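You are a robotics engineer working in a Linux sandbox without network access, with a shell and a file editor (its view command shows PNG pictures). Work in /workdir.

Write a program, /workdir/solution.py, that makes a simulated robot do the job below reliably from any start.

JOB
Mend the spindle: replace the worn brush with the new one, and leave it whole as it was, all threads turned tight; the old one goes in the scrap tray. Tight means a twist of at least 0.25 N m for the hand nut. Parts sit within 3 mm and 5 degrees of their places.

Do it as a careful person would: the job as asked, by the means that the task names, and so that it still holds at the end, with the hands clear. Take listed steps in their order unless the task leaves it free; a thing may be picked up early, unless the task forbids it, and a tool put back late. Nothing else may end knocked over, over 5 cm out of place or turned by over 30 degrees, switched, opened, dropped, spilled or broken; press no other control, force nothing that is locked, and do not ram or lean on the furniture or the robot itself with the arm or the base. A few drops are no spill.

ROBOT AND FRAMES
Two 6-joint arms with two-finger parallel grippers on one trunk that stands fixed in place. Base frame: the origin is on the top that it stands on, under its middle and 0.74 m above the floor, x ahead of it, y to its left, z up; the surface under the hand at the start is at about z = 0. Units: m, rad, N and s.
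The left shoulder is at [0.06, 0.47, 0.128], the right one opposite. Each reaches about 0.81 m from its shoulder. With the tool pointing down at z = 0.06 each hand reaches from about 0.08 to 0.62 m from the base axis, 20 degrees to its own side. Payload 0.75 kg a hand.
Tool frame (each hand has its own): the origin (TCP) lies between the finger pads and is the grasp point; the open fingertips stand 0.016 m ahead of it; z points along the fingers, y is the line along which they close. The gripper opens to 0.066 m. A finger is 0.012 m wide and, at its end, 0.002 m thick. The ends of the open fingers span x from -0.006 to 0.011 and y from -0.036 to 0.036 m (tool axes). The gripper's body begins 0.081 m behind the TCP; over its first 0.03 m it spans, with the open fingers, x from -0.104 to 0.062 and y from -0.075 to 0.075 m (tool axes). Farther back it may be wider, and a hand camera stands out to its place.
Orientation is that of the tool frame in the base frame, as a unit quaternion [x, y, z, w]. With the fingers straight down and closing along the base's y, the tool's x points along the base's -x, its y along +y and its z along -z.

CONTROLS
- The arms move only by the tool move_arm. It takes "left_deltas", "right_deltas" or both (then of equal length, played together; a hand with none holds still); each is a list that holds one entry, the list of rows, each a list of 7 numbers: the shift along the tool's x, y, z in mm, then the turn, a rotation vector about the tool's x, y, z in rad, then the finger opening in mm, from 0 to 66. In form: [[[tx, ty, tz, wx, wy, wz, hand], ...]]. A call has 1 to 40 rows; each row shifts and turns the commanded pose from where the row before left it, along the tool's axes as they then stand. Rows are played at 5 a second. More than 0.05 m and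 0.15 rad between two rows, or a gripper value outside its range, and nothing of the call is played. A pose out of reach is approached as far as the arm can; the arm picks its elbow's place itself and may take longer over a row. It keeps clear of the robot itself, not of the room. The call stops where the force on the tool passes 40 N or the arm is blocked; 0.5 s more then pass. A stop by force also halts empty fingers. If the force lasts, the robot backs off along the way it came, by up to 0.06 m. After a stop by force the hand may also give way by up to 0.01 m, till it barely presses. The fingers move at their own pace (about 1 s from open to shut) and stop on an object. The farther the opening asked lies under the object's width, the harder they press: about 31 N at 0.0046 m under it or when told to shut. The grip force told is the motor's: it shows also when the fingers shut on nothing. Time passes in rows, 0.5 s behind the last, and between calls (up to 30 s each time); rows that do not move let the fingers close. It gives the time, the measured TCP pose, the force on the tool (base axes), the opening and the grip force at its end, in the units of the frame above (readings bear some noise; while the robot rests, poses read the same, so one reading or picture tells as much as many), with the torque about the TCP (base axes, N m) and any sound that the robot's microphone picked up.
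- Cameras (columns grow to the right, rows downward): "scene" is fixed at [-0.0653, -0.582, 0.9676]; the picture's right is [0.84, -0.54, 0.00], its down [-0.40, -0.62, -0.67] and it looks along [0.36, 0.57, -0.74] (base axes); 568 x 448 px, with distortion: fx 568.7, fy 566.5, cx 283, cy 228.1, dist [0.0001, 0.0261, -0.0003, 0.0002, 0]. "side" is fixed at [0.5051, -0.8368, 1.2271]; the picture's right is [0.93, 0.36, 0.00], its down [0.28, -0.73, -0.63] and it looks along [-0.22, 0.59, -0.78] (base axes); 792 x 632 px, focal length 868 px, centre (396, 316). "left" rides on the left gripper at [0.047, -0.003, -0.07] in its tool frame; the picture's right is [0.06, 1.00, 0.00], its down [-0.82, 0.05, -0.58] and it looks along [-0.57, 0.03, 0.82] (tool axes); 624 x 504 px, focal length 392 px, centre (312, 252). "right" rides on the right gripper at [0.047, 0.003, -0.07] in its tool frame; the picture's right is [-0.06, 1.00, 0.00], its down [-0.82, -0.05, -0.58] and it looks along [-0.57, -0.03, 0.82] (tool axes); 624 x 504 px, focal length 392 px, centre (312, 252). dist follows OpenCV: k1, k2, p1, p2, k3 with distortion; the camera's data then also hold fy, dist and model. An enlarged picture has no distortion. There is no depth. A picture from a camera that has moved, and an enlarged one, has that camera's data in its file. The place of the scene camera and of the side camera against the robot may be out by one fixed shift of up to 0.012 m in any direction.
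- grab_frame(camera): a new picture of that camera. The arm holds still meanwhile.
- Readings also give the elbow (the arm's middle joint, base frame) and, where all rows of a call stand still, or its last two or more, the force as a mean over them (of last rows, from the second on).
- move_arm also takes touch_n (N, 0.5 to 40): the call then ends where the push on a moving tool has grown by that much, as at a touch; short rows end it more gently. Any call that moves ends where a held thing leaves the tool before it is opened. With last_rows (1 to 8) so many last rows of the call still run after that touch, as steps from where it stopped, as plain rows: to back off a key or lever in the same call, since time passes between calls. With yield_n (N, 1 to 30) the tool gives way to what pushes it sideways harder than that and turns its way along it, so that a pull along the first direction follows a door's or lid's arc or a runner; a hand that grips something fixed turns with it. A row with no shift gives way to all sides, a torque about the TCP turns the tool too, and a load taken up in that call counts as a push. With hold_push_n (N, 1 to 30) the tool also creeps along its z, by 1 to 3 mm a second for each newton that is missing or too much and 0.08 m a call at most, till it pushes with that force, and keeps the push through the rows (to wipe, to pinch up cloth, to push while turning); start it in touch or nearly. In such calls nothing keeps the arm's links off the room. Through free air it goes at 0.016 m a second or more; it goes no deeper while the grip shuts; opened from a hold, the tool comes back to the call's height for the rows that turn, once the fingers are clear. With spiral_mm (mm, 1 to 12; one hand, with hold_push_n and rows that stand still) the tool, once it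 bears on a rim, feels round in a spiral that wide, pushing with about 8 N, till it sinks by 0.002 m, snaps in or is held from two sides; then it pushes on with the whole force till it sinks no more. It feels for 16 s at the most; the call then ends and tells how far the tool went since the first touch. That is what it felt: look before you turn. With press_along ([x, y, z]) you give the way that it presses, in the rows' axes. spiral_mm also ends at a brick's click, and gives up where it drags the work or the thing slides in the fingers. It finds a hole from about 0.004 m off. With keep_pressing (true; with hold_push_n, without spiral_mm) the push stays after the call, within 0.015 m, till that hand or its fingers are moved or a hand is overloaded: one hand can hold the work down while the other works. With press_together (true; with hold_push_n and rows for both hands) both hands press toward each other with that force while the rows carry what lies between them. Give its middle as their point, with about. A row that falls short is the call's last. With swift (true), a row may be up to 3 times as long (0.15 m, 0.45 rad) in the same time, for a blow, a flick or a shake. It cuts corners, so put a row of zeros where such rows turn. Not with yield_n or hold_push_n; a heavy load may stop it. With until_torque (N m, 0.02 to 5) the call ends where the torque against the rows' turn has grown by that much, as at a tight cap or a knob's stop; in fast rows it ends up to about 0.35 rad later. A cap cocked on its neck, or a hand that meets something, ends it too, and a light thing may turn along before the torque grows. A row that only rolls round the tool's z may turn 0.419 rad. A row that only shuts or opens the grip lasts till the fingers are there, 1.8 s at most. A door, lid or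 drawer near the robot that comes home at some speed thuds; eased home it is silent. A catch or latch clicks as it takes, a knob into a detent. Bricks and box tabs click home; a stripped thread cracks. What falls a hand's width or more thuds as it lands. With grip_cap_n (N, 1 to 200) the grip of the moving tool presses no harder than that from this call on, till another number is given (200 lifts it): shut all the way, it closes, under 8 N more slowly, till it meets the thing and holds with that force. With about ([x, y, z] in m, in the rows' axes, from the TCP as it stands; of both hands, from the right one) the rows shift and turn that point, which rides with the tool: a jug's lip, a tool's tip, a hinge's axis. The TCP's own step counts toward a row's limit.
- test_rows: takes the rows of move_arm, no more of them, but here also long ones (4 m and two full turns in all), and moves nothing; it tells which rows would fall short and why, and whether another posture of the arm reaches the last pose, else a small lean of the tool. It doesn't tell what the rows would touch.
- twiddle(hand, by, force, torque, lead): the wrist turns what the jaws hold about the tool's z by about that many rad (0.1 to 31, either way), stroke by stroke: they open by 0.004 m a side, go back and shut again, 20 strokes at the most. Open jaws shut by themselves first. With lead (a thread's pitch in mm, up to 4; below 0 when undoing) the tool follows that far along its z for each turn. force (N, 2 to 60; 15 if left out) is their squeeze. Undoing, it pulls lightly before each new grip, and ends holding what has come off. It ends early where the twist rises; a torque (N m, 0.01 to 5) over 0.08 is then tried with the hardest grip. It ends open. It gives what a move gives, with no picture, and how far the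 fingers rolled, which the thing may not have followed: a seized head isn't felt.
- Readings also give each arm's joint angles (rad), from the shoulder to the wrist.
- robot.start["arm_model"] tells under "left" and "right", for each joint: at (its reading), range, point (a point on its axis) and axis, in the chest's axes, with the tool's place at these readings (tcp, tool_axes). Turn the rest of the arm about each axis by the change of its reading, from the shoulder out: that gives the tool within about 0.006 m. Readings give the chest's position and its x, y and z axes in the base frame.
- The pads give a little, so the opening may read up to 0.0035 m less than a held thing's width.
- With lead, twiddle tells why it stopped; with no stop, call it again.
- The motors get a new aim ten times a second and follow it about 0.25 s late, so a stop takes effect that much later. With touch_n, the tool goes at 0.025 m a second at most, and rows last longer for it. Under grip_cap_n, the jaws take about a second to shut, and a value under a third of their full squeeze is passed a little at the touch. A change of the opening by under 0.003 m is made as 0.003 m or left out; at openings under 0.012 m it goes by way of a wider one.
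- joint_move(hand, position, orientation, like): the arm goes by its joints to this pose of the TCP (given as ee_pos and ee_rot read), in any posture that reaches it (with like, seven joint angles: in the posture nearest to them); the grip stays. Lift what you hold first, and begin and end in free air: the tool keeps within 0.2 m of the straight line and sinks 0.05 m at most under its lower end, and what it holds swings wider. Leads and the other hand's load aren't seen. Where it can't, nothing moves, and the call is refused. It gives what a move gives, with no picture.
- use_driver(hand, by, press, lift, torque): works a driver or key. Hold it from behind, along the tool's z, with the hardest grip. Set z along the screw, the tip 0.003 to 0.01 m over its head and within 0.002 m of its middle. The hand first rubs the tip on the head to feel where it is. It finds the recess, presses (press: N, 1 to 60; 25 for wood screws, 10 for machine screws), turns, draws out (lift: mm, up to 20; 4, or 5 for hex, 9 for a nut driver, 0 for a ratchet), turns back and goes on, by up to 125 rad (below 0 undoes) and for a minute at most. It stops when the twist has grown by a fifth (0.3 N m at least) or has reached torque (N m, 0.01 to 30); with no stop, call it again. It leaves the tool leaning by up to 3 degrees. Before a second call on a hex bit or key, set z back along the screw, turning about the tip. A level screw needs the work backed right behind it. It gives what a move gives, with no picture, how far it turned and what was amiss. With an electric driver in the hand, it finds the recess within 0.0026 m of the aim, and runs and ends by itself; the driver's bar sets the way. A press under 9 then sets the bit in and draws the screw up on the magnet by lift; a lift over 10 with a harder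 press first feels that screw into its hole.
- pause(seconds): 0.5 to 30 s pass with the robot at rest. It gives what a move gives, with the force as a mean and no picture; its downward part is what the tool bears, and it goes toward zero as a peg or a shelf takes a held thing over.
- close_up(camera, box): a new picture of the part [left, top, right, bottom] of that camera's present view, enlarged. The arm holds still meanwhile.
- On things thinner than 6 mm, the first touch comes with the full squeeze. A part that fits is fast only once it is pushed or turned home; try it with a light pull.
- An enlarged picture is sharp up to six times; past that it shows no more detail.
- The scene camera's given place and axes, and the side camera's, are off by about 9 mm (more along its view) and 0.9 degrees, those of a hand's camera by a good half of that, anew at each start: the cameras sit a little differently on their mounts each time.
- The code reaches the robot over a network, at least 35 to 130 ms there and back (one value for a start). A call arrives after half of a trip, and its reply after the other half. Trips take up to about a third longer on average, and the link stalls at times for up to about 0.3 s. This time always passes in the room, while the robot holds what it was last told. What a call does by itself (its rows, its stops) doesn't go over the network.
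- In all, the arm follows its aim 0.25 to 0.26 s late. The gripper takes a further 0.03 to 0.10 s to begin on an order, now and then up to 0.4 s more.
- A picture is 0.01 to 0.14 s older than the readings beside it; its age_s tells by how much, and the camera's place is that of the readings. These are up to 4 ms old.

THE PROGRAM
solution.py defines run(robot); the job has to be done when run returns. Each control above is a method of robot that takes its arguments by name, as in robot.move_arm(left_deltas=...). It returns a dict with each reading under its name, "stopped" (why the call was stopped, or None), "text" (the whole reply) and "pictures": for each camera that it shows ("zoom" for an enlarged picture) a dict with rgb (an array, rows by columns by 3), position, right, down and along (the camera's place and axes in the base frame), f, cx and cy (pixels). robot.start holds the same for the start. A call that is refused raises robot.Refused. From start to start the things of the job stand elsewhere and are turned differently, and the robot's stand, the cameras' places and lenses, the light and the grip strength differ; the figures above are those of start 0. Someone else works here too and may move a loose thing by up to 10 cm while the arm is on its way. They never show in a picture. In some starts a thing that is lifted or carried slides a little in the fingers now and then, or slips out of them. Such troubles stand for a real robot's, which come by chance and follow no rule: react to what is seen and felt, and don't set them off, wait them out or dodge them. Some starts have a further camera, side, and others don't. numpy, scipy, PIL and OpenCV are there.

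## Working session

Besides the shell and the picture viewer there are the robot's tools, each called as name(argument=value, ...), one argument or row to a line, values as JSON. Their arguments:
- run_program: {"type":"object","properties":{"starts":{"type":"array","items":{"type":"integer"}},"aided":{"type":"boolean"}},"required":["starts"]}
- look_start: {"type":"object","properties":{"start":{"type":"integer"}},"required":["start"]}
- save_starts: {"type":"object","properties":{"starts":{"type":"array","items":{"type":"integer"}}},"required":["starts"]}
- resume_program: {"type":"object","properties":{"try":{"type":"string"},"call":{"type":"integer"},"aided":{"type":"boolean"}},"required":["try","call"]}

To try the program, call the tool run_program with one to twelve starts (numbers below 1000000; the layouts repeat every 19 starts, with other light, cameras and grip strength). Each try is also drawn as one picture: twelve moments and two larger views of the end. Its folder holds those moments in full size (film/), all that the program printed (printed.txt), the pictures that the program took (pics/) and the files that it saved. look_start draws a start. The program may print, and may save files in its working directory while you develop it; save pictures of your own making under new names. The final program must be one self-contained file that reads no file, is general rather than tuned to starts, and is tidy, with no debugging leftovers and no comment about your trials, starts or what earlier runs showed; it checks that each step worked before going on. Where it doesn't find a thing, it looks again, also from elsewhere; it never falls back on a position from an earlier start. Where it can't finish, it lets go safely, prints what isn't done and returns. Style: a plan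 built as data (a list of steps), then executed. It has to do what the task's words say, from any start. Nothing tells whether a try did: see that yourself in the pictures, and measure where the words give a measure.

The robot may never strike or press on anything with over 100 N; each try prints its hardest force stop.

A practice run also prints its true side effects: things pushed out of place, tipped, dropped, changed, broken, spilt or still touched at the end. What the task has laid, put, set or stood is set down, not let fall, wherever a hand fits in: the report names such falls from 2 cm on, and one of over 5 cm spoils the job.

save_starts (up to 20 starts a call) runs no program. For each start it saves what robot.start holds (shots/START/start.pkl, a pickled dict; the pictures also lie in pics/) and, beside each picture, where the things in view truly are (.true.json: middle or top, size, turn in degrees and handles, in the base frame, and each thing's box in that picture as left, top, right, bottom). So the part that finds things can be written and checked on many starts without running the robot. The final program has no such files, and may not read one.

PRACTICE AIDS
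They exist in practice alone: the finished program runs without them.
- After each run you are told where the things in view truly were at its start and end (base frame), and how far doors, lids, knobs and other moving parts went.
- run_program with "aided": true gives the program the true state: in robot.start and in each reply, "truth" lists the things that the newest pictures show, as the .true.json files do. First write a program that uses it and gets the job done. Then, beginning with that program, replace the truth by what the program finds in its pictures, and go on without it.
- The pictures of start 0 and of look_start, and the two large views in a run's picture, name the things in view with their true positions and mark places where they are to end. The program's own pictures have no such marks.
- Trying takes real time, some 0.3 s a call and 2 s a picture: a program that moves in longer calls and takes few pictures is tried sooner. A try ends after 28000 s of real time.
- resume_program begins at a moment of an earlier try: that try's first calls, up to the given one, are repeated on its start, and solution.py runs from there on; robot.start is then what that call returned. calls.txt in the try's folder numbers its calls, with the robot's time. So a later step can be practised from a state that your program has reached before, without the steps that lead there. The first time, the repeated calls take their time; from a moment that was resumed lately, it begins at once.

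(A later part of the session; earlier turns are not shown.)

```bash
cd /workdir && sed -n 1,470p src/e_job.py
```

```text
# ---------------------------------------------------------------- how parts lie and are held

NUT, WORN, NEW = "hand nut", "worn brush", "new brush"
UPPER = ["spacer", "felt disc", "cotton mop", "clamp flange", NUT]
RINGS = (NUT, "spacer")         # the other parts are discs with a boss
SLANT = np.radians(52)          # the tilt of a hand that grips far below the shaft's tip
LEAN_BACK = SLANT - np.pi / 2   # between these two tilts a held part turns by a quarter
TUCK = np.radians(-20)          # the tilt of a hand that grips close by its arm's foot
PINCH = np.radians(60)          # the tilt of a hand that gets one finger under a disc's rim
TIP = 180 * MM                  # the height of the shaft's tip
STEP = 161 * MM                 # the height of the step under its thread
CARRY = 232 * MM                # a hand at this height carries any part over the tip
PITCH = 1.75 * MM
THREAD = 6.1 * PITCH            # how far the nut travels on its thread
ROLL = 2.8                      # how far the wrist may turn either way
TIGHT = 0.65                    # N m as read: well over what is asked, whatever the wrist's friction
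LEAFLET = 0.27                  # the height of the leaflet
POST = [Solid(50, 0, 60, GREY), Solid(30, 0, 900, GREY)]
FOOT = [Solid(105, 0, 20, BLACK), Solid(70, 0, 150, BLACK)]

# For each part: the height on it that the fingertips reach down to, and its width there.
HOLDS = {name: (tips * MM, width * MM) for name, tips, width in [
    (NUT, 4, 38), ("clamp flange", 6, 31.4), ("cotton mop", 19.5, 36.2), ("felt disc", 19.5, 36.2),
    ("spacer", 2.5, 38.4), (WORN, 18, 36.2), (NEW, 18, 36.2)]}


def height_of(name):
    return max(s.high for s in SHAPES[name])


def widest(name):
    return max(SHAPES[name], key=lambda s: s.radius)


def radius_of(name):
    return HOLDS[name][1] / 2 if name in RINGS else widest(name).radius


def middle_of(name):
    """The point on a part's axis at which it is held."""
    return UP * (HOLDS[name][0] + height_of(name)) / 2


def tilt_for(name):
    """Upright, the hand's body would meet the shaft's tip before the fingers reach the low parts."""
    return SLANT if name in (WORN, NEW) else np.radians(42) if name == "spacer" else 0.0


def yaw_of(pose):
    return np.arctan2(pose.R[1, 0], pose.R[0, 0])


def upright(place, yaw=0.0):
    return Pose(place, turn(UP * yaw))


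def way_up(pose):
    """1 for a part that stands, 0 for one on its side, -1 for one upside down."""
    return int(pose.axis[2] / 0.7)


def stands_on_table(pose):
    return pose.axis[2] > 0.997 and abs(pose.p[2]) < 0.01


def flipped(name, pose):
    return pose @ Pose(UP * height_of(name), turn([np.pi, 0, 0]))


def rests(name):
    """The poses in which a part can lie over the origin."""
    poses = [Pose()]
    if name != "spacer":
        poses += [flipped(name, Pose())]
    if name != "clamp flange":
        side = Pose(UP * radius_of(name), turn([0, np.pi / 2, 0])) @ upright(-middle_of(name), np.pi / 8)
        poses += [upright((0, 0, 0), k * np.pi / 8) @ side for k in range(8 if name == "spacer" else 16)]
    return poses


def footing(name, pose):
    """A frame under a part, from which it is gripped as if it stood upright there."""
    if way_up(pose) == 1:
        return pose
    if way_up(pose) == -1:
        return upright(pose(UP * height_of(name)), yaw_of(pose))
    return upright(pose(middle_of(name)) - UP * radius_of(name), np.arctan2(pose.axis[1], pose.axis[0]))


def aligned(name, pose, yaw):
    """The heading nearest to yaw at which the fingers close squarely on the part."""
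    if way_up(pose) == 0:
        return yaw + (yaw_of(footing(name, pose)) - yaw + np.pi / 2) % np.pi - np.pi / 2
    return yaw + (yaw_of(pose) - yaw) % (np.pi / 4) - np.pi / 8 if name == NUT else yaw


def grip_pose(name, pose, yaw, tilt):
    """The tool's pose for gripping a part that lies at pose."""
    foot, R = footing(name, pose), aim(yaw, tilt)
    ahead = 4 * MM * np.sign(tilt) if tilt else 0.0 if name == NUT else -2 * MM
    height = HOLDS[name][0] - min((R @ TIP_NEAR)[2], (R @ TIP_FAR)[2])
    return Pose(foot.p, swing(UP, foot.axis)) @ Pose(UP * height - ahead * heading(yaw), R)


def pinch_way(name, pose, yaw, side):
    """The tool's poses for looking at an upturned disc, for coming near, and for pinching its rim.
    side (1 or -1) is the way that the wrist is rolled."""
    plate, face = widest(name), swing(UP, -pose.axis)
    R, ahead = face @ aim(yaw, PINCH) @ turn(UP * side * np.pi / 2), face @ heading(yaw)
    edge = pose(UP * plate.high) - plate.radius * ahead
    goal = Pose(edge + face @ aim(yaw, PINCH) @ [31 * MM * way_up(pose), 0, -3 * MM], R)
    return [goal.shifted(0.05 * UP - 0.04 * ahead), goal.shifted(0.008 * UP - 0.025 * ahead),
            goal.shifted(-0.015 * ahead), goal]


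def laying_pose(name, place, yaw, side):
    """The tool's pose at which a pinched disc has its far edge just over the table, to lie at place."""
    plate, R = widest(name), aim(yaw, PINCH) @ turn(UP * side * np.pi / 2)
    edge = place + plate.radius * heading(yaw) + UP * (plate.high / 2 + 2 * MM)
    return Pose(edge - (2 * plate.radius + 3 * MM) * R[:, 2], R)


def view_pose(place, height, yaw, tilt, back=None):
    """The tool's pose from which its camera has a good view of a thing at place."""
    back = 0.02 + 0.1 * np.sin(tilt) if back is None else back
    return Pose(flat(place) - back * heading(yaw) + UP * height, aim(yaw, tilt))


def lifted(pose, height):
    """The tool's pose at this height over pose. A hand that leans back has to straighten up."""
    R = swing(pose.axis, -UP) @ pose.R if pose.R[2, 0] > 0.4 else pose.R
    return Pose(flat(pose.p) + UP * height, R)


def fit_nut(view, pose, others=()):
    """The nut near pose, whichever way it is turned."""
    fits = [track(view, SHAPES[NUT], pose @ upright((0, 0, 0), yaw), 3, 1, others)
            for yaw in np.radians([0, 15, 30])]
    return max(fits, key=lambda fit: fit.count)


def hindrance(arm, way, relief):
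    """How much a way down strains the arm's joints, or takes the hand into the things of the relief."""
    high = lifted(way[0], max(CARRY, way[0].p[2]))
    try:
        joints = arm.trace([high, *way], 0.05)[len(arm.path(arm.tool, high, 0.05)):]
    except OutOfReach:
        return np.inf
    strain = np.r_[0, 0.35 - np.abs(joints[:, 4]), joints[:, 2] - 2.65, 0.55 - joints[:, 2]].max()
    points = np.vstack([pose(HAND) for pose in way])
    return 10 * strain + np.clip((relief[cell_of(points)] - points[:, 2]) / (2 * MM), 0, 5).sum()


def cheapest(options, extra):
    """Of options = [(cost, choice), ...] the least cost plus extra(choice), and that choice."""
    least, best = np.inf, None
    for cost, choice in sorted(options, key=lambda option: option[0]):
        if cost >= least:
            break
        total = cost + extra(choice)
        if total < least:
            least, best = total, choice
    if best is None:
        raise OutOfReach("the hands find no way to get there")
    return least, best


def headings(arm, place, step=0.15):
    """The headings that a hand can take at place, each with how far it is from straight ahead."""
    return [(abs(offset - 0.05), arm.bearing(place) + offset) for offset in np.arange(-2.4, 2.41, step)]


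# ---------------------------------------------------------------- the job

class Job:
    def __init__(self, robot):
        self.robot = robot
        self.arms = [Arm(robot, "left"), Arm(robot, "right")]
        self.near = self.far = None     # the arms, by how near the spindle is to them
        self.stack = [WORN, *UPPER]     # the parts on the spindle, from the bottom
        self.loose = {}                 # the poses of the parts that lie about
        self.tray = None                # the middle of the scrap tray
        self.bare, self.white = np.zeros((2, *BENCH.shape[:2]), bool)
        self.hand = self.part = None    # the arm that holds a part, and which part
        self.held = self.width = None   # its pose in the tool's frame, and the fingers' opening on it
        self.yaw = self.tilt = None     # the heading and tilt of the hand at work
        self.last_place = None          # where the part in work was last known to be
        self.failed = []                # the grips that have not worked on the part in work
        self.slanted = {}               # each arm's heading for slanted work at the spindle
        self.nut_yaw = self.nut_rise = 0.0

    def other(self, arm):
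        return self.arms[arm is self.arms[0]]

    def arm_for(self, name):
        return self.far if name in (WORN, NEW) else self.near

    # ---- what stands in the way

    def things(self, arm):
        """The spindle and the loose parts, as solids and poses."""
        return [(stack_shape(self.stack), Pose(arm.spindle)),
                *[(SHAPES[name], pose) for name, pose in self.loose.items()]]

    def leaflet_room(self):
        """For each cell, how far it is to a large white patch."""
        _, labels = cv2.connectedComponents(np.uint8(self.white & ~self.bare))
        return clearance((labels > 0) & (np.bincount(labels.ravel())[labels] * CELL ** 2 > 0.005))

    def relief(self, things):
        """How high these things, the robot, the tray and the leaflet stand over each cell of the table."""
        heights = LEAFLET * (self.leaflet_room() < 0.01)
        if self.tray is not None:
            rim = np.abs(np.linalg.norm(BENCH - self.tray, axis=-1) - 0.6 * TRAY_SIDE) < 0.02
            heights = np.maximum(heights, TRAY_RIM * rim)
        for solids, pose in [*things, (POST, Pose()), *[(FOOT, Pose(flat(arm.shoulder))) for arm in self.arms]]:
            away = np.linalg.norm(BENCH - flat(pose.p), axis=-1)
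            for s in solids:
                heights = np.maximum(heights, (pose.p[2] + s.high) * (away < s.radius + 5 * MM))
        return heights

    # ---- moving about

    def go(self, arm, *goals, **options):
        """A move through free air."""
        stopped = arm.move(*goals, **options)
        self.check_hold(arm)
        if stopped:
            raise Trouble(f"the {arm.side} hand was stopped: {stopped}")
        if arm.miss(goals[-1]) > 0.035:
            raise OutOfReach(f"the {arm.side} hand fell short of {np.round(goals[-1].p, 2)}")

    def rise(self, arm, top=CARRY + 0.01):
        """Raise the hand to the height top, or as far as it goes."""
        for height in np.arange(top, arm.tool.p[2] + 0.02, -0.02):
            with suppress(OutOfReach):
                return self.go(arm, arm.tool.shifted(0.02 * UP), lifted(arm.tool, height))

    def route(self, arm, goal):
        """Up to carrying height, round on the inner side, clear of the leaflet, and to goal."""
        tool = arm.tool
        if np.linalg.norm(flat(goal.p - tool.p)) < 0.02 and tool.p[2] > goal.p[2]:
            return [goal]
        first, last = (lifted(pose, max(CARRY, pose.p[2])) for pose in (tool, goal))
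        start, end = arm.bearing(tool.p), arm.bearing(goal.p)
        if abs(end - start) < 0.2:
            return [first, last, goal]
        inner, room = min(arm.distance(tool.p), arm.distance(goal.p), 0.45), self.leaflet_room()
        while inner > 0.24 and min(room[cell_of(arm.point(b, inner, 0))] for b in np.linspace(start, end, 20)) < 0.1:
            inner -= 0.02
        top = CARRY + 0.015
        return [first, Pose(arm.point(start, inner, max(top, min(tool.p[2], goal.p[2]))), first.R),
                Pose(arm.point(end, inner, max(top, goal.p[2])), last.R), last, goal]

    def travel(self, arm, goal):
        """Follow the route to goal. An arm that can't do so from its posture is unwound first."""
        try:
            self.go(arm, *self.route(arm, goal))
        except OutOfReach:
            self.rise(arm)
            arm.unwind()
            self.go(arm, *self.route(arm, goal))

    def stand_back(self, arm):
        if arm.distance(arm.tool.p) > 0.25:
            self.travel(arm, arm.drawn_in(arm.bearing(arm.tool.p)))

    def approach(self, arm, place, tilt):
        """The heading for a hand that comes down on a part at place. A slanted hand comes a little
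        from the side, so that its wrist stays bent, and where nothing is in its way."""
        if not tilt:
            return arm.bearing(place)
        at_spindle = np.linalg.norm(flat(place - arm.spindle)) < 0.03
        if at_spindle and arm in self.slanted:
            return self.slanted[arm]
        relief = self.relief([] if at_spindle else self.things(arm))
        _, yaw = cheapest(headings(arm, place),
                          lambda yaw: hindrance(arm, [Pose(place + 0.03 * UP, aim(yaw, tilt))], relief))
        if at_spindle:
            self.slanted[arm] = yaw
        return yaw

    def face_spindle(self, arm, height, tilt, back=None):
        """Put the hand where its camera has a good view of the spindle."""
        lowest = arm.spindle + UP * SEAT["spacer" if arm is self.near else WORN]
        self.yaw = self.approach(arm, lowest, tilt if tilt > 0.5 else 0.0)
        self.travel(arm, view_pose(arm.spindle, height, self.yaw, tilt, back))

    def look_down(self, arm, place):
        """Put the hand where its camera sees place from high above, past the fingers."""
        bearing, distance = arm.bearing(place), arm.distance(place)
        reach = np.clip(distance - 0.1, 0.2, 0.45)
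        tilt = max(-0.3, np.arctan2(distance - reach + 0.047, 0.35 - place[2]) - 0.4)
        self.travel(arm, Pose(arm.point(bearing, reach, 0.3), aim(bearing, tilt)))

    # ---- finding things

    def overlook(self, arm, bearing, tilt):
        """A wide view from the drawn-in hand. It adds to the map of where the table is bare, and
        where something white, like the leaflet, stands."""
        self.travel(arm, arm.drawn_in(bearing, tilt))
        view = arm.look()
        if arm.spindle_sightings:
            tone, shown = bench_tones(view)
            self.bare |= shown & is_bare(tone)
            self.white |= shown & is_white(tone)
        return view

    def wide_views(self, arm, place=(0.3, 0.0, 0.0)):
        """Views of the table, toward place first, each from somewhere else."""
        middle, inward = arm.bearing(np.array(place)), -np.sign(arm.shoulder[1])
        for offset, tilt in [(0, 0), (-0.5, -0.2), (0.5, -0.2), (0, -0.3), (-1, 0), (1, 0), (0, 0.3), (-1.6, -0.2)]:
            if abs(middle + inward * offset) < 2:
                try:
                    yield self.overlook(arm, middle + inward * offset, tilt)
                except OutOfReach:
                    continue

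    def survey(self):
        """Find the spindle and let both arms learn their errors on it; find the other things."""
        solids = stack_shape(self.stack)
        for views in zip(*(self.wide_views(arm) for arm in self.arms)):
            for arm, view in zip(self.arms, views):
                found = candidates(view, solids)
                if not arm.spindle_sightings and found and found[0][0] > 0.6:
                    arm.spindle = found[0][1]
            known = [arm.spindle for arm in self.arms if arm.spindle is not None]
            if known:
                break
        else:
            raise Trouble("the spindle was not found")
        self.near, self.far = sorted(self.arms, key=lambda arm: arm.distance(known[0]))
        for arm in self.arms:
            arm.spindle = known[0] if arm.spindle is None else arm.spindle
        self.study(self.far, [(0.3, 0.3, 0.25), (0.2, SLANT, 0.13), (0.12, SLANT, 0.11), (0.215, SLANT, 0.07)])
        if NEW not in self.loose and not self.search(NEW, self.far, (0.3, 0.0, 0.0)):
            raise Trouble("the new brush was not found")
        self.look_for_tray()
        self.stand_back(self.far)
        slant = tilt_for("spacer")
        self.study(self.near, [(0.29, 0, 0.06), (0.2, slant, 0.1), (0.14, slant, 0.11)])
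        for bearing in np.sign(self.near.shoulder[1]) * np.array([-0.4, 0.1, 0.6, 1.1]):
            self.overlook(self.near, bearing, -0.2)

    def study(self, arm, stations):
        for station in stations:
            self.face_spindle(arm, *station)
            self.see_spindle(arm)
        if len(arm.spindle_sightings) < 2:
            raise Trouble(f"the {arm.side} hand can't make out the spindle")

    def see_spindle(self, arm, names=None):
        """Look at the spindle from where the hand is. Gives the view, and the fit or None."""
        names = self.stack if names is None else names
        reach = (0.05, 0.02, 0.01, 0.005)[min(3, len(arm.spindle_sightings))]
        middle = SEAT[names[-1]] if names else 40 * MM
        guess = upright(arm.spindle, self.nut_yaw)
        view = arm.look(guess(UP * middle), 0.07 + reach)
        fit = locate(view, stack_shape(names), guess, reach)
        if not fit.good() or fit.pose.axis[2] < 0.98 or np.linalg.norm(fit.pose.p - guess.p) > reach + 0.015:
            return view, None
        arm.spindle_sightings.append(Sighting(arm, fit, middle))
        arm.learn()
        return view, fit

    def is_seated(self, name):
        """Whether this part sits in its place on the spindle, on top of those before it."""
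        arm, tilt = self.arm_for(name), tilt_for(name)
        below = [n for n in self.stack if n != name]
        self.stand_back(self.other(arm))
        self.face_spindle(arm, SEAT[name] + 0.075 if tilt else CARRY, tilt)
        view, fit = self.see_spindle(arm, below + [name])
        base = fit.pose if fit else Pose(arm.shaft())
        seat, others = base.raised(SEAT[name]), [(stack_shape(below), base)]
        part = fit_nut(view, seat, others) if name == NUT else track(view, SHAPES[name], seat, 3, 1, others, 1.5)
        return part.good(0.55) and np.linalg.norm(part.pose.p - arm.shaft() - UP * SEAT[name]) < 4 * MM

    def see_tray(self, place):
        """Measure where the tray stands, from above place."""
        self.look_down(self.far, place)
        middle, share = find_tray(self.far.look())
        self.tray = middle if share > 0.35 else None

    def look_for_tray(self):
        for view in self.wide_views(self.far):
            place, share = find_tray(view)
            if share > 0.25:
                self.see_tray(place)
                if self.tray is not None:
                    return
        raise Trouble("the scrap tray was not found")

    def is_scrapped(self, place):
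        """Whether the worn brush lies in the tray, near place."""
        self.see_tray(place)
        fit = locate(self.far.look(place, 0.12), SHAPES[WORN], Pose(place), 0.04, floor=YELLOW)
        return (self.tray is not None and fit.good()
                and np.linalg.norm(fit.pose.p - self.tray - UP * TRAY_FLOOR) < 0.04)

    def see_loose(self, arm, name, place, reach, expected=None):
        """Look for a part within reach of place, however it lies. Gives its pose or None."""
        view = arm.look(place + UP * height_of(name) / 2, radius_of(name) + 0.01 + reach)
        fit = expected and locate(view, SHAPES[name], expected, reach, floor=TABLE)
        if not (fit and fit.good(0.7) and stands_on_table(fit.pose)):
            guesses = [rest.shifted(place) for rest in rests(name)] + ([expected] if expected else [])
            fit = identify(view, SHAPES[name], guesses, reach, self.things(arm))
            if fit is None:
                return None
        if name == NUT and way_up(fit.pose):
            fit = fit_nut(view, fit.pose)
        handy = expected.axis if expected else UP - 0.5 * heading(arm.bearing(place))
        if name == "spacer" and fit.pose.axis @ handy < 0:
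            fit.pose = flipped(name, fit.pose)      # its two faces are alike
        pose = fit.pose
        if not fit.good(0.55) or footing(name, pose).p[2] < place[2] - 0.025:
            return None
        if stands_on_table(pose):
            arm.table_sightings.append(Sighting(arm, fit, height_of(name)))
            arm.learn()
            pose = upright(arm.table_sightings[-1].place(arm.errors), yaw_of(pose))
        return pose

    def search(self, name, arm, toward):
        """Check the places where the part seems to lie, in one view after another."""
        self.stand_back(self.other(arm))
        checked = []
        for view in self.wide_views(arm, toward):
            mask_things(view, self.things(arm))
            for score, place in candidates(view, SHAPES[name], rests(name)):
                if (score < 0.5 or self.relief([])[cell_of(place)] > 0.1 or arm.distance(place) > 0.8
                        or any(np.linalg.norm(place - spot) < 0.03 for spot in checked)):
                    continue
                checked.append(place)
                self.look_down(arm, place)
                pose = self.see_loose(arm, name, place, 0.04)
                if pose:
                    self.loose[name] = pose
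                    return True
        return False

    def search_spindle(self, name):
        """Whether a part that was lost there has slid home, hangs on the shaft or lies on the others."""
        arm = self.arm_for(name)
        if self.is_seated(name):
            self.stack.append(name)
            return True
        self.look_down(arm, arm.spindle + UP * SEAT[name])
        pose = (self.see_loose(arm, name, arm.spindle + UP * max(STEP, SEAT[name]), 0.02)
                or self.see_loose(arm, name, arm.spindle + UP * SEAT[name], 0.05))
        if pose is None:
            return False
        rise = pose.p[2] - SEAT[name]
        on_shaft = way_up(pose) == 1 and np.linalg.norm(flat(pose.p - arm.shaft())) < 6 * MM
        if on_shaft and rise < (THREAD if name == NUT else 0) + 4 * MM:
            self.stack.append(name)
            self.nut_rise = np.clip(rise, 0, THREAD)
        else:
            self.loose[name] = pose
        return True

    def find_again(self, name):
        own = self.arm_for(name)
        if np.linalg.norm(flat(self.last_place - own.spindle)) < 0.1 and self.search_spindle(name):
            return
        if not any(self.search(name, arm, self.last_place) for arm in (own, self.other(own))):
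            raise Trouble(f"the {name} was not found")

    def free_spot(self, arm, name, roomy):
```

```bash
cd /workdir && sed -n 470,930p src/e_job.py
```

```text
    def free_spot(self, arm, name, roomy):
        """A place on the bare table, out of the way, where this arm can lay the part down and
        its own arm can take it again. A slanted hand needs a roomy one."""
        own = self.arm_for(name)
        offsets = BENCH - flat(own.shoulder)
        distance, bearing = np.linalg.norm(offsets, axis=-1), np.arctan2(offsets[..., 1], offsets[..., 0])
        room = np.min([clearance(~self.bare) - radius_of(name) - 0.05, self.leaflet_room() - 0.14,
                       np.linalg.norm(BENCH - arm.spindle, axis=-1) - 0.21, BENCH[..., 0] - 0.13,
                       distance - (0.32 if roomy else 0.24), 0.5 - distance,
                       0.55 + 0.15 * np.sin(self.tilt) - np.linalg.norm(BENCH - flat(arm.shoulder), axis=-1)], 0)
        for other, pose in self.loose.items():
            apart = max(radius_of(name) + radius_of(other) + 0.035, 0.15 if roomy else 0.1)
            room = np.minimum(room, np.linalg.norm(BENCH - flat(pose.p), axis=-1) - apart)
        cost = np.abs(bearing - own.bearing(own.spindle)) + 4 * distance - 100 * np.minimum(room, 0)
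        best = np.unravel_index(cost.argmin(), cost.shape)
        if room[best] < -0.05:
            raise Trouble(f"there is no room on the table for the {name}")
        return BENCH[best]

    # ---- holding things

    def check_hold(self, arm):
        if arm is self.hand:
            self.last_place = self.underside
            if arm.opening < self.width - 6 * MM:
                self.hand = None
                raise Trouble(f"the {self.part} slipped out of the fingers")

    def grasp(self, arm, name, pose, tilt, squarely=True):
        """Close the fingers on the part that lies at pose: squarely, or across it as it happens to lie."""
        if squarely:
            self.yaw = aligned(name, pose, self.yaw)
        goal = grip_pose(name, pose, self.yaw, tilt)
        arm.fingers = OPEN
        self.go(arm, goal.shifted(0.025 * UP - 0.04 * np.sin(tilt) * heading(self.yaw)), goal.shifted(0.025 * UP))
        self.go(arm, goal.shifted(0.01 * UP))
        self.go(arm, goal.shifted(0.002 * UP))
        arm.settle(goal, 1.5 * MM, 2)
        self.close_on(arm, name, pose, tilt, 4 * MM if squarely else 27 * MM)

    def close_on(self, arm, name, pose, tilt, slack=4 * MM):
        arm.grip(0)
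        if abs(arm.opening - HOLDS[name][1]) > slack:
            arm.grip(OPEN)
            raise Trouble(f"the fingers did not close on the {name}")
        self.hand, self.part, self.tilt, self.width = arm, name, tilt, arm.opening
        self.held = arm.tool.inv @ pose
        self.held.p[1] -= self.held(middle_of(name))[1]

    def see_held(self):
        """Measure how the part sits in the fingers."""
        arm, name = self.hand, self.part
        guess = arm.tool @ self.held
        view = arm.look(guess(UP * height_of(name)), radius_of(name) + 0.01)
        fit = locate(view, SHAPES[name], guess, 4 * MM)
        if fit.good(0.55) and np.linalg.norm(fit.pose.p - guess.p) < 0.02:
            self.held = arm.tool.inv @ fit.pose

    def carrying(self, place, yaw=None):
        """The tool's pose that has the held part level, with its underside at place."""
        R = aim(self.yaw if yaw is None else yaw, self.tilt)
        R = swing(footing(self.part, Pose(R=R) @ self.held).axis, UP) @ R
        return Pose(place - footing(self.part, Pose(R=R) @ self.held).p, R)

    @property
    def underside(self):
        return footing(self.part, self.hand.tool @ self.held).p

    def carry(self, place, above, yaw=None):
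        """Carry the held part to this height above place."""
        self.yaw = self.approach(self.hand, place, self.tilt) if yaw is None else yaw
        self.travel(self.hand, self.carrying(place + above * UP))

    def let_go(self):
        arm, self.hand = self.hand, None
        arm.grip(OPEN)
        self.go(arm, arm.tool.shifted(0.025 * UP))

    def lower_onto(self, place, slack):
        """Set the held part down at place, by feel. Tells whether it came to rest there."""
        self.go(self.hand, self.carrying(place + 0.015 * UP))
        self.bear_down(4, place[2])
        return abs(self.underside[2] - place[2]) < slack

    def bear_down(self, force, height):
        """Let the held part sink, down to about this height, till something bears it."""
        arm = self.hand
        for _ in range(12):
            before = self.underside[2]
            arm.press(force, arm.still(int(np.clip((before - height) / (2.5 * MM), 5, 20))))
            self.check_hold(arm)
            if before - self.underside[2] < 1.5 * MM or self.underside[2] < height - 0.015:
                return

    # ---- taking parts

    def take_from_spindle(self, name):
        arm = self.arm_for(name)
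        if name == NUT:
            self.unscrew(arm)
        elif self.is_seated(name):
            self.grasp(arm, name, upright(arm.shaft() + UP * SEAT[name]), tilt_for(name))
        else:
            raise Trouble(f"the {name} can't be made out on the spindle")
        self.stack.remove(name)
        self.draw_off()
        self.see_held()

    def draw_off(self):
        """Lift the held part along the shaft till it is clear of the tip."""
        for _ in range(6):
            self.go(self.hand, self.carrying(flat(self.hand.shaft()) + UP * (TIP + 0.016)), stride=0.012)
            if self.underside[2] > TIP + 0.008:
                return
        raise Trouble(f"the {self.part} does not come off the shaft")

    def choose_grip(self, name, pose):
        """The cost and the way of taking a part that lies at pose: the arm, its heading and its tilt. Where
        that is not the grip that the work needs, also the tilt at which to lay it down again, else None."""
        own, place, options = self.arm_for(name), footing(name, pose).p, []
        for arm in self.arms:
            for yaw in {round(aligned(name, pose, yaw), 4) for _, yaw in headings(arm, place)}:
                for tilt in {tilt_for(name), 0.0, SLANT, LEAN_BACK}:
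                    cost, after = 4 if arm is own else 8, tilt
                    if way_up(pose) == 1 and tilt == tilt_for(name) and arm is own:
                        cost, after = 0, None
                    elif way_up(pose) < 1 and tilt in (SLANT, LEAN_BACK):
                        if way_up(pose) == -1 or tilt * heading(yaw) @ pose.axis < 0:
                            cost, after = cost - 4, SLANT + LEAN_BACK - tilt
                    options.append((cost + abs(yaw - arm.bearing(place) - 0.05), (arm, yaw, tilt, after)))
        reliefs = {arm: self.relief(self.things(arm)) for arm in self.arms}

        def extra(choice):
            arm, yaw, tilt, _ = choice
            way = [view_pose(place, place[2] + 0.1, yaw, tilt), grip_pose(name, pose, yaw, tilt)]
            alike = sum(np.linalg.norm(rotvec(R.T @ aim(yaw, tilt))) < 0.6 for R in self.failed)
            return hindrance(arm, way, reliefs[arm]) + 2 * alike ** 2

        return cheapest(options, extra)

    def look_closely(self, arm, station, name, expected):
        """Measure a loose part from station. Gives its pose if it lies as expected; else notes how it lies."""
        self.stand_back(self.other(arm))
        self.travel(arm, station)
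        pose = self.see_loose(arm, name, footing(name, expected).p, 0.02, expected)
        if pose is None:
            raise Trouble(f"the {name} is not where it lay")
        if pose.axis @ expected.axis > 0.9:
            return pose
        self.loose[name] = pose
        return None

    def take_from_table(self, name):
        """Take a loose part. One that lies awkwardly is first moved, and turned upright."""
        for _ in range(6):
            expected = self.loose.pop(name)
            place = self.last_place = footing(name, expected).p
            nearest = min(self.arms, key=lambda arm: arm.distance(place))
            upturned = way_up(expected) < 1 and name not in RINGS
            if nearest.distance(place) < 0.19 and not (upturned and 2 * radius_of(name) > OPEN * MM):
                self.pull_out(nearest, name, expected)
            elif upturned:
                self.turn_over(name, expected)
            elif self.pick_up(name, expected):
                return
        raise Trouble(f"the {name} can't be brought upright")

    def pick_up(self, name, expected):
        """Grip a loose part, and tell whether it is held as the work needs. If not, it is laid down anew."""
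        place = footing(name, expected).p
        _, (arm, self.yaw, tilt, after) = self.choose_grip(name, expected)
        self.failed.append(aim(self.yaw, tilt))
        pose = self.look_closely(arm, view_pose(place, place[2] + 0.1, self.yaw, tilt), name, expected)
        if pose is None:
            return False
        self.grasp(arm, name, pose, tilt)
        self.failed.clear()
        self.go(arm, arm.tool.shifted(0.04 * UP))
        if after is not None:
            self.tilt = after
            self.lay_aside(name)
        return after is None

    def pull_out(self, arm, name, expected):
        """Move a part away from the arm's foot, where only a hand that heads straight ahead gets at it."""
        place = footing(name, expected).p
        self.yaw = arm.bearing(place)
        pose = self.look_closely(arm, view_pose(place, place[2] + 0.1, self.yaw, TUCK), name, expected)
        if pose:
            self.grasp(arm, name, pose, TUCK, squarely=False)
            self.go(arm, arm.tool.shifted(0.02 * UP), arm.tool.shifted(0.05 * UP + 0.04 * heading(self.yaw)))
            self.lay_aside(name)

    def turn_over(self, name, expected):
        """Pinch an upturned disc at its rim, roll it over, and lay it down."""
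        reliefs = {arm: self.relief(self.things(arm)) for arm in self.arms}
        options = [(cost + 4 * (arm is not self.arm_for(name)), (arm, yaw, side))
                   for arm in self.arms for cost, yaw in headings(arm, expected.p) for side in (-1, 1)]
        _, (arm, *way) = cheapest(options, lambda c: hindrance(c[0], pinch_way(name, expected, *c[1:]), reliefs[c[0]]))
        self.tilt, side, thickness = PINCH, way[1], widest(name).high - widest(name).low
        place = self.free_spot(arm, name, True)
        _, yaw = cheapest(headings(arm, place),
                          lambda yaw: hindrance(arm, [laying_pose(name, place, yaw, -side)], reliefs[arm]))
        pose = self.look_closely(arm, pinch_way(name, expected, *way)[0], name, expected)
        if pose is None:
            return
        for goal in pinch_way(name, pose, *way)[1:]:
            if goal(HAND)[:, 2].min() < -3 * MM:
                raise Trouble(f"no finger fits under the rim of the {name}")
            self.go(arm, goal)
        arm.grip(0)
        self.go(arm, arm.tool.shifted(0.06 * UP), stride=0.01)
        if not 0.3 * thickness < arm.opening < thickness + 5 * MM:
            raise Trouble(f"the fingers did not close on the rim of the {name}")
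        goal, bearing = laying_pose(name, place, yaw, -side), arm.bearing(place)
        self.rise(arm, 0.29)
        self.travel(arm, Pose(arm.point(bearing, 0.25, 0.3), aim(bearing, 0)))
        self.travel(arm, goal.shifted(0.02 * UP))
        self.go(arm, goal)
        arm.grip(thickness / MM + 25)
        self.go(arm, arm.tool.raised(-0.04))
        arm.grip(OPEN)
        self.loose[name] = Pose(place)

    # ---- putting parts

    def lay_aside(self, name):
        """Set the held part down on the table; one that will lie on its side, so that it is easily righted."""
        arm, yaw = self.hand, None
        lying = way_up(Pose(R=aim(0, self.tilt)) @ self.held) < 1
        place = self.free_spot(arm, name, lying or self.tilt or tilt_for(name))
        if lying:
            relief = self.relief(self.things(arm))
            _, yaw = cheapest(headings(arm, place, 0.3), lambda yaw: (
                hindrance(arm, [self.carrying(place, yaw)], relief)
                + 2 * self.choose_grip(name, self.carrying(place, yaw) @ self.held)[0]))
        self.carry(place, 0.04, yaw)
        if not self.lower_onto(place, 0.015):
            self.bare &= np.linalg.norm(BENCH - place, axis=-1) > 0.03
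            raise Trouble(f"the {name} did not come to rest on the table")
        self.loose[name] = (arm.tool @ self.held).shifted(-UP * self.underside[2])
        self.let_go()

    def scrap(self, name):
        place = self.tray + UP * TRAY_FLOOR
        self.carry(place, 0.06)
        if not self.lower_onto(place, 0.012):
            self.tray = None
            raise Trouble(f"the {name} did not come to rest in the tray")
        self.let_go()
        if not self.is_scrapped(place):
            raise Trouble(f"the {name} is not seen in the tray")

    def slide_on(self, name):
        self.carry(self.hand.spindle, TIP + 0.025)
        self.thread_onto_shaft(SEAT[name])
        self.let_go()
        if not self.is_seated(name):
            raise Trouble(f"the {name} is not seen in its place")
        self.stack.append(name)

    def enters(self, offset):
        """Lower the held part over the shaft's tip, this far off its middle. Tells whether the tip went in.
        A slanted hand slides ahead as it pushes, so it starts short."""
        target = flat(self.hand.shaft()) + offset - 2 * MM * np.sin(self.tilt) * heading(self.yaw)
        for above in (13, 9, 5, 2, -8):
            height = max(min(TIP + above * MM, self.underside[2] - 2 * MM), TIP - 8 * MM)
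            self.go(self.hand, self.carrying(target + UP * height))
            if self.underside[2] < TIP - 3.5 * MM:
                return True
        return False

    def find_tip(self):
        """Feel for the shaft's tip with the held part's hole, always at the likeliest spot not yet tried."""
        span = np.arange(-6, 6.1, 0.5)
        spots = sorted(lattice(span, span, [0]), key=np.linalg.norm)
        for _ in range(12):
            self.see_held()
            if self.enters(spots[0]):
                return
            tried = flat(self.underside - self.hand.shaft())
            spots = [spot for spot in spots[1:] if np.linalg.norm(spot - tried) > 1.5 * MM]
            self.draw_off()
        raise Trouble(f"the {self.part} does not go onto the shaft")

    def thread_onto_shaft(self, seat):
        """Let the held part sink along the shaft to the height seat. Where it catches on the step
        under the thread, feel round."""
        arm = self.hand
        self.find_tip()
        for _ in range(4):
            self.bear_down(5, seat)
            if self.underside[2] < seat + 3 * MM:
                return
            arm.press(8, arm.still(3), spiral_mm=3)
            self.check_hold(arm)
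        raise Trouble(f"the {self.part} did not slide home")

    # ---- the nut

    def grasp_nut(self, arm, roll):
        """Grip the nut on its thread, with the wrist turned to about this roll."""
        self.stand_back(self.other(arm))
        self.face_spindle(arm, CARRY, 0.0)
        for share in (0.5, 1):
            self.yaw = arm.bearing(arm.spindle) + share * roll
            self.go(arm, Pose(arm.spindle + UP * CARRY, aim(self.yaw, 0)))
            view, fit = self.see_spindle(arm)
        nut = fit_nut(view, (fit.pose if fit else Pose(arm.shaft())).raised(SEAT[NUT] + self.nut_rise))
        if not nut.good():
            raise Trouble("the hand nut can't be made out on the spindle")
        self.nut_yaw = yaw_of(nut.pose)
        self.grasp(arm, NUT, self.nut_pose(arm), 0.0)

    def nut_pose(self, arm):
        return upright(arm.shaft() + UP * (SEAT[NUT] + self.nut_rise), self.nut_yaw)

    def turn_nut(self, arm, angle, step=0.41, push=None, **options):
        """Turn the held nut, following its thread. Gives the reason if the turn was stopped."""
        before = arm.roll
        rows = arm.roll_rows(angle, step, PITCH * angle / (2 * np.pi))
        stopped = arm.press(push, rows, **options) if push else arm.play(rows, **options)
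        self.nut_rise = np.clip(self.nut_rise + PITCH * (arm.roll - before) / (2 * np.pi), 0, THREAD)
        self.nut_yaw += arm.roll - before
        self.yaw = arm.bearing(arm.spindle) + arm.roll
        return stopped

    def regrip(self, arm, roll):
        """Let go of the nut, turn back by whole flats to near this roll, and grip it again."""
        angle = np.trunc((roll - arm.roll) / (np.pi / 4)) * np.pi / 4
        self.yaw = yaw_of(Pose(R=arm.tool.R @ DOWNWARD)) + angle
        arm.grip(52)
        arm.play(arm.roll_rows(angle))
        arm.settle(grip_pose(NUT, self.nut_pose(arm), self.yaw, 0.0), 1.2 * MM, 2)
        self.close_on(arm, NUT, self.nut_pose(arm), 0.0)

    def comes_away(self, arm):
        """Pull lightly on the held nut; it stays where it was if the thread holds it."""
        start = arm.tool.p[2]
        for pulls in (1, 2):
            arm.play([[0, 0, -5, 0, 0, 0, 0]] * 2)
            self.check_hold(arm)
            if arm.tool.p[2] - start < (2.5 * MM, 9 * MM)[pulls - 1]:
                arm.play([[0, 0, 4.5 * pulls, 0, 0, 0, 0]] * 2)
                return False
        return True

    def unscrew(self, arm):
        self.grasp_nut(arm, -ROLL + 0.2)
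        for _ in range(14):
            self.turn_nut(arm, ROLL - arm.roll)
            if self.nut_rise > 0.75 * THREAD and self.comes_away(arm):
                return
            self.regrip(arm, -ROLL)
        raise Trouble("the hand nut does not come off")

    def start_on_thread(self, name):
        arm = self.hand
        self.carry(arm.spindle, TIP + 0.025)
        self.yaw += ROLL
        self.go(arm, self.carrying(arm.spindle + UP * (TIP + 0.025)))
        self.thread_onto_shaft(SEAT[NUT] + THREAD)
        self.nut_rise = THREAD
        self.turn_nut(arm, -ROLL - arm.roll, push=4, until_torque=0.3)
        if self.comes_away(arm):
            raise Trouble("the thread did not catch")
        self.stack.append(name)

    def tighten(self):
        arm = self.near
        if self.hand is None:
            self.grasp_nut(arm, ROLL - 0.2)
        for _ in range(14):
            if arm.roll < 0.6 - ROLL:
                self.regrip(arm, ROLL)
            near_seat = self.nut_rise < 1.5 * PITCH
            if self.turn_nut(arm, -ROLL - arm.roll, 0.15 if near_seat else 0.41, until_torque=0.2):
                while arm.roll > -ROLL:
                    arm.play(arm.roll_rows(-0.04) + arm.still(2))
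                    if arm.torque[2] > TIGHT:
                        self.nut_rise = 0.0
                        self.let_go()
                        return
        raise Trouble("the hand nut does not get tight")

    # ---- whole steps

    def bring(self, name, put):
        """Take the part from wherever it is, and put it where it has to go."""
        if self.tray is None:
            self.look_for_tray()
        if name not in self.stack and name not in self.loose:
            self.find_again(name)
        if name in self.stack and put is Job.slide_on:
            return
        (self.take_from_spindle if name in self.stack else self.take_from_table)(name)
        put(self, name)

    def finish(self):
        seated = self.is_seated(NUT)
        for arm in self.arms:
            self.stand_back(arm)
        if not seated:
            raise Trouble("the hand nut is not seen in its place")

    def regain(self):
        """After a trouble: lift the hands clear, and lay down what they carry."""
        if self.part in self.stack:
            self.hand = None
        for arm in self.arms:
            if arm is not self.hand and arm.fingers != OPEN:
                arm.grip(OPEN)
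            if arm is self.hand and np.linalg.norm(flat(self.underside - arm.spindle)) < 0.01:
                self.draw_off()
            self.rise(arm)
        if self.hand:
            self.lay_aside(self.part)

    def give_up(self):
        self.regain()
        for arm in self.arms:
            self.stand_back(arm)


PLAN = [
    ("find the things", Job.survey),
    *[(f"take off the {name}", Job.bring, name, Job.lay_aside) for name in reversed(UPPER)],
    ("put the worn brush in the scrap tray", Job.bring, WORN, Job.scrap),
    *[(f"put on the {name}", Job.bring, name, Job.slide_on) for name in [NEW, *UPPER[:-1]]],
    ("start the hand nut on its thread", Job.bring, NUT, Job.start_on_thread),
    ("turn the hand nut tight", Job.tighten),
    ("check the spindle and draw the hands back", Job.finish),
]
ATTEMPTS = 8


def attempt(job, what, step, *arguments):
    """Carry out one step, anew if it goes wrong. Tells whether it worked."""
    for count in range(ATTEMPTS):
        try:
            if count:
                job.regain()
            step(job, *arguments)
            return True
        except (Trouble, job.robot.Refused) as trouble:
            print(f"Trying to {what}: {trouble}.")
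    return False


def run(robot):
    job = Job(robot)
    for done, step in enumerate(PLAN):
        if not attempt(job, *step):
            attempt(job, "let go safely", Job.give_up)
            print("Not done: " + "; ".join(what for what, *_ in PLAN[done:]) + ".")
            return
    print("The spindle is mended.")
```

```bash
cd /workdir && cat dev/mk.sh dev/e7.py dev/e13.py dev/t8.py dev/dbg.py dev/ed.py dev/t20.py; ls runs | tail -12
```

```text
#!/bin/bash
cd /workdir; cat src/[a-y]_*.py dev/dev.py "$@" > solution.py; python3 -c "import ast;ast.parse(open('solution.py').read())"
def state(job):
    d={k:v for k,v in vars(job).items() if k not in('robot','arms','near','far','hand','held','slanted')}
    d['slanted']={A.side:y for A,y in job.slanted.items()}
    d['held']=job.held and vars(job.held); d['loose']={k:vars(p) for k,p in job.loose.items()}
    for k in ('near','far','hand'): d[k]=getattr(job,k) and getattr(job,k).side
    d['arms']=[dict(side=A.side,errors=A.errors,spindle=A.spindle,fingers=A.fingers,drag=A.drag,**{k:[vars(s)|dict(read=vars(s.read),seen=vars(s.seen)) for s in getattr(A,k)] for k in('spindle_sightings','table_sightings')}) for A in job.arms]
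    return pickle.dumps(d)
def restore(job,blob):
    d=pickle.loads(blob); by={A.side:A for A in job.arms}
    for a in d.pop('arms'):
        A=by[a['side']]
        for k in('spindle_sightings','table_sightings'):
            L=[]
            for s in a[k]:
                o=Sighting.__new__(Sighting); o.__dict__.update(s,read=Pose(**s['read']),seen=Pose(**s['seen'])); L.append(o)
            a[k]=L
        A.__dict__.update(a)
    for k in ('near','far','hand'): d[k]=d[k] and by[d[k]]
    d['slanted']={by[k]:y for k,y in d['slanted'].items()}
    d['loose']={k:Pose(**p) for k,p in d['loose'].items()}; d['held']=d['held'] and Pose(**d['held']); job.__dict__.update(d)
class Counted:
    def __init__(s,r): s._r=r; s.start=r.start; s.Refused=r.Refused; s.n=0
    def __getattr__(s,k):
        f=getattr(s._r,k)
        def g(**kw):
            r=f(**kw); s.n+=1; return r
        return g
_attempt=attempt; _run=run; STATES={}
def attempt(job,what,step,*args):
    k=[w for w,*_ in ALL].index(what) if what in [w for w,*_ in ALL] else 'x'
    log(f'== {k} {what} (call {job.robot.n})'); STATES[k]=(job.robot.n,state(job))
    return _attempt(job,what,step,*args)
ALL=list(PLAN)
def print(*a):
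    log('!!',*a,f'(call {JOB[0].robot.n})'); builtins.print(str(a[0])[:150],f'@{JOB[0].robot.n}')
_regain=Job.regain
def w_regain(self):
    STATES['r%d'%self.robot.n]=(self.robot.n,state(self)); _regain(self)
Job.regain=w_regain
_init=Job.__init__
def w_init(job,robot):
    if robot.start['clock']>1:
        import glob
        opts=[]
        for src in open('/workdir/tmp/resume.txt').read().split():
          for d in glob.glob(f'/workdir/runs/{src}'):
            if not os.path.exists(d+'/states.pkl') or not os.path.exists(d+'/calls.txt'): continue
            old=pickle.load(open(d+'/states.pkl','rb')); T={int(l.split()[0]):float(l.split()[1]) for l in open(d+'/calls.txt') if l[0].isdigit()}
            steps=[(v[0],k) for k,v in old.items() if isinstance(k,int)]
            for k,v in old.items():
                if k!='start' and k!='x' and v[0] in T: opts.append((abs(T[v[0]]-robot.start['clock']),d,k,k if isinstance(k,int) else max(s for s in steps if s[0]<=v[0])[1]))
        gap,d,k,first=min(opts,key=lambda o:o[0]); key=[] if isinstance(k,int) else [k]; old=pickle.load(open(d+'/states.pkl','rb')); log('resumed',gap,d,k,first)
        now=robot.start; robot.start=old['start']; _init(job,robot); n,blob=old[key[0] if key else first]; restore(job,blob); robot.n=n
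        for A in job.arms: A.read(now)
        PLAN[:]=PLAN[first:]; JOB[0]=job
        if key: job.regain()
    else: _init(job,robot)
    JOB[0]=job; STATES['start']=dict(robot.start)
Job.__init__=w_init
def run(robot):
    try: _run(Counted(robot))
    except Exception as e:
        log('== CRASH',traceback.format_exc()[-900:]); builtins.print('CRASH',repr(e))
    finally:
        for A in JOB[0].arms: log('errors',A.side,A.errors,A.spindle)
        dump(); pickle.dump(MOVES,open('moves.pkl','wb')); pickle.dump(STATES,open('states.pkl','wb'))

_choose=Job.choose_grip
def w_choose(job,name,pose):
    cost,c=_choose(job,name,pose)
    if sys._getframe(1).f_code.co_name=='take_from_table': log(f'  GRIP {name} up={way_up(pose)} at',np.round(footing(name,pose).p*1000),'axis',pose.axis,'->',c[0].side,'yaw-b %.2f tilt %.0f'%(c[1]-c[0].bearing(pose.p),np.degrees(c[2])),c[3] and round(np.degrees(c[3])),'cost %.1f'%cost)
    return cost,c
Job.choose_grip=w_choose
_identify=identify
def identify(view,solids,guesses,reach,others):
    _depth[0]+=2
    try: fit=_identify(view,solids,guesses,reach,others)
    finally: _depth[0]-=2
    f=fit or Fit(guesses[0],0,0,np.zeros(6))
    note(view,solids,f,guesses[0],others,'identify like=%.2f up=%.2f'%(match(view,solids,f.pose,0,others,zooms=(1.0,))[1],f.pose.axis[2])); return fit

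# stage: drop parts by the foot
_lay=Job.lay_aside; DONE=set()
def truth_of(job,name):
    for cam in ('scene','side','left','right'):
        try: t=tru(job.robot.grab_frame(camera=cam),name)
        except job.robot.Refused: continue
        if t: return [round(v*1000) for v in t['centre']],t.get('tilt'),round(1000*job.near.distance(np.array(t['centre'])))
def s_lay(job,name):
    if name in DONE or name not in STAGE: return _lay(job,name)
    DONE.add(name); arm=job.hand
    rng=np.random.default_rng(int(abs(job.robot.start['left_ee_pos'][0]*1e4+job.robot.start['right_ee_pos'][2]*1e6))+len(DONE)+SEED)
    for _ in range(50):
        tilt=rng.uniform(-1.25,-0.35) if name in RINGS else rng.uniform(-0.6,-0.3); b=rng.uniform(0.1,0.7); r=rng.uniform(0.122,0.14)+(0.02 if radius_of(name)>0.04 else 0)
        R=aim(b,tilt); z=max(0.045,0.04-(HAND@R.T)[:,2].min())
        way=[Pose(arm.point(b,0.2,0.2),aim(b,0)),Pose(arm.point(b,0.17,z+0.02),R),Pose(arm.point(b,r,z),R)]
        try: arm.trace(job.route(arm,way[0])+way[1:],0.04); break
        except OutOfReach: pass
    job.travel(arm,way[0]); job.go(arm,*way[1:]); job.last_place=job.underside; job.hand=None; arm.grip(OPEN); arm.move(way[1],way[0])
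    msg=f'DROP {name} -> {truth_of(job,name)}'; log(msg); builtins.print(msg)
    raise Trouble('staged')
Job.lay_aside=s_lay
STAGE=(NUT,'clamp flange','felt disc','spacer'); SEED=0
PLAN[:]=[tuple(s_lay if x is _lay else x for x in step) for step in PLAN[:6]]
exec(open('/workdir/dev/dbg.py').read())
import time,re
from multiprocessing import Pool
def name_of(sol):
    return {(51,RED):'felt disc',(51,CREAM):'cotton mop',(50,BLACK):WORN,(50,BRISTLE):NEW,(19,BRASS):'spacer',(28,STEEL):'clamp flange',(11,STEEL):NUT}[(int(sol[0][0]+.01),tuple(sol[0][3]))]
jobs=[]
for run in sys.argv[1:]:
  for d in sorted(glob.glob(f'/workdir/runs/{run}')):
    seen=[]; truth=''
    for l in open(d+'/log.txt'):
        m=re.search(r'(DROP|UPSET).*(\(\[.*\)|None)',l)
        if m: truth=m[2]
        m=re.search(r'#(\d+) identify like=(\S+) up=(\S+) share=(\S+) n=(\d+) p=\[([^]]*)\] d=\[([^]]*)\]',l)
        if m and truth:
            place=(np.array(m[6].split(),float)-np.array(m[7].split(),float))/1000
            if all(np.linalg.norm(place-q)>0.012 for q in seen): seen.append(place); jobs.append((d.split('/')[-1],int(m[1]),place,truth))
def f(job):
    cv2.setNumThreads(1)
    d,i,place,truth=job; v=loadrec(d,i)[0]; name=name_of(v.things[0][0]); others=[(shp(n),p) for n,p in v.things[1:]]
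    t=time.time(); fit=identify(v,SHAPES[name],[r.shifted(place) for r in rests(name)],0.04,others)
    tp=re.findall(r'-?\d+',truth); near=bool(tp) and np.linalg.norm(np.array(tp[:2],float)/1000-place[:2])<0.05
    if not fit: return f'{d} #{i} {name[:6]} {place*1000//1} {truth} MISSED' if near else None
    return f'{d} #{i} {name[:6]} {truth} -> {np.round(fit.pose(UP*height_of(name)/2)*1000)} {np.degrees(np.arccos(fit.pose.axis[2])):.0f} share {fit.share:.2f} n {fit.count} like {match(v,SHAPES[name],fit.pose,0,others,zooms=(1.0,))[1]:.2f} {time.time()-t:.0f}s'
def isnear(j):
    tp=re.findall(r'-?\d+',j[3]); return bool(tp) and np.linalg.norm(np.array(tp[:2],float)/1000-j[2][:2])<0.05
print(len(jobs),sum(map(isnear,jobs)),flush=True)
jobs=[j for j in jobs if isnear(j)]+[j for j in jobs if not isnear(j)][::5]
with Pool(2) as p:
    for r in p.imap(f,jobs):
        if r: print(r,flush=True)
import sys,glob,pickle,json
exec(''.join(open(f).read() for f in sorted(glob.glob('/workdir/src/[a-y]_*.py'))))
np.set_printoptions(precision=2, suppress=True, linewidth=200)
def overlay(view,things,size=450,crop=True):
    im=view.rgb.copy(); im=(255*(im/255.)**0.75).astype(np.uint8); im[view.free==0]//=2
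    k=2; im=cv2.resize(im,None,fx=k,fy=k,interpolation=cv2.INTER_CUBIC); allp=[]
    for i,(s,p) in enumerate(things):
        _,px,n,sg=model_edges(view,s,p,[t for j,t in enumerate(things) if j!=i]); allp.append(px)
        for u in px: cv2.circle(im,tuple(np.round((u*k-0.5)*16).astype(int)),20,[(0,255,0),(255,0,255),(0,255,255)][i%3],-1,cv2.LINE_AA,4)
    P=np.vstack(allp) if allp else np.zeros((0,2))
    if crop and len(P):
        c=(P.min(0)+P.max(0))/2*k; h=(np.ptp(P,axis=0).max()/2+25)*k
    else: c=view.size*k/2; h=view.size.max()*k/2
    im=cv2.getRectSubPix(im,(int(2*h),int(2*h)),tuple(map(float,c)))
    return cv2.resize(im,(size,size),interpolation=cv2.INTER_AREA)
def sheet(ims,out='/workdir/tmp/a.jpg',cols=4):
    ims=list(ims)
    while len(ims)%cols: ims.append(ims[0]*0)
    cv2.imwrite(out,np.vstack([np.hstack(ims[i:i+cols]) for i in range(0,len(ims),cols)])[...,::-1],[1,92])
def toolpose(d,side): return Pose(d[side+'_ee_pos'],Rotation.from_quat(d[side+'_ee_rot']).as_matrix())
FULL=['worn brush','spacer','felt disc','cotton mop','clamp flange','hand nut']
def loadrec(run,only=None):
    out=[]
    for i,r in enumerate(pickle.load(open(sorted(glob.glob(f'/workdir/runs/{run}*'))[0]+'/rec.pkl','rb'))):
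        if only is not None and i!=only: continue
        if isinstance(r['rgb'],bytes): r['rgb']=cv2.imdecode(np.frombuffer(r['rgb'],np.uint8),1); r['free']=cv2.imdecode(np.frombuffer(r['free'],np.uint8),0)
        v=View(dict(rgb=r['rgb'],f=r['f'],cx=r['centre'][0],cy=r['centre'][1],right=r['R'][:,0],down=r['R'][:,1],along=r['R'][:,2],position=r['p'])); v.free=r['free']
        v.tag=r['tag']; v.things=[(n,Pose(p,R)) for n,p,R in r['things']]; out.append(v)
    return out
def shp(n): return SHAPES[n] if isinstance(n,str) else stack_shape(n) if (not n or isinstance(n[0],str)) else [Solid(*s) for s in n]
def edit(p):
    global s,path
    path='/workdir/'+p; s=open(path).read()
def rep(a,b):
    global s
    assert s.count(a)==1,(s.count(a),a)
    s=s.replace(a,b); open(path,'w').write(s)
def between(a,b):
    i=s.index(a); return s[i:s.index(b,i)]
import sys,pickle,numpy as np,os
os.chdir('/workdir/tmp')
src=''.join(open(f'/workdir/src/{f}').read() for f in sorted(os.listdir('/workdir/src')))+open('/workdir/dev/dev.py').read()+open('/workdir/dev/e7.py').read()
exec(src)
def load(run,key):
    old=pickle.load(open(f'/workdir/runs/{run}/states.pkl','rb'))
    class R: start=old['start']; n=0
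    job=Job.__new__(Job); _init(job,R); restore(job,old[key][1]); JOB[0]=job; return job
039_start6
039_start7
039_start8
039_start9
040_start0
040_start1
040_start10
040_start18
040_start3
040_start5
040_start7
040_start9
```

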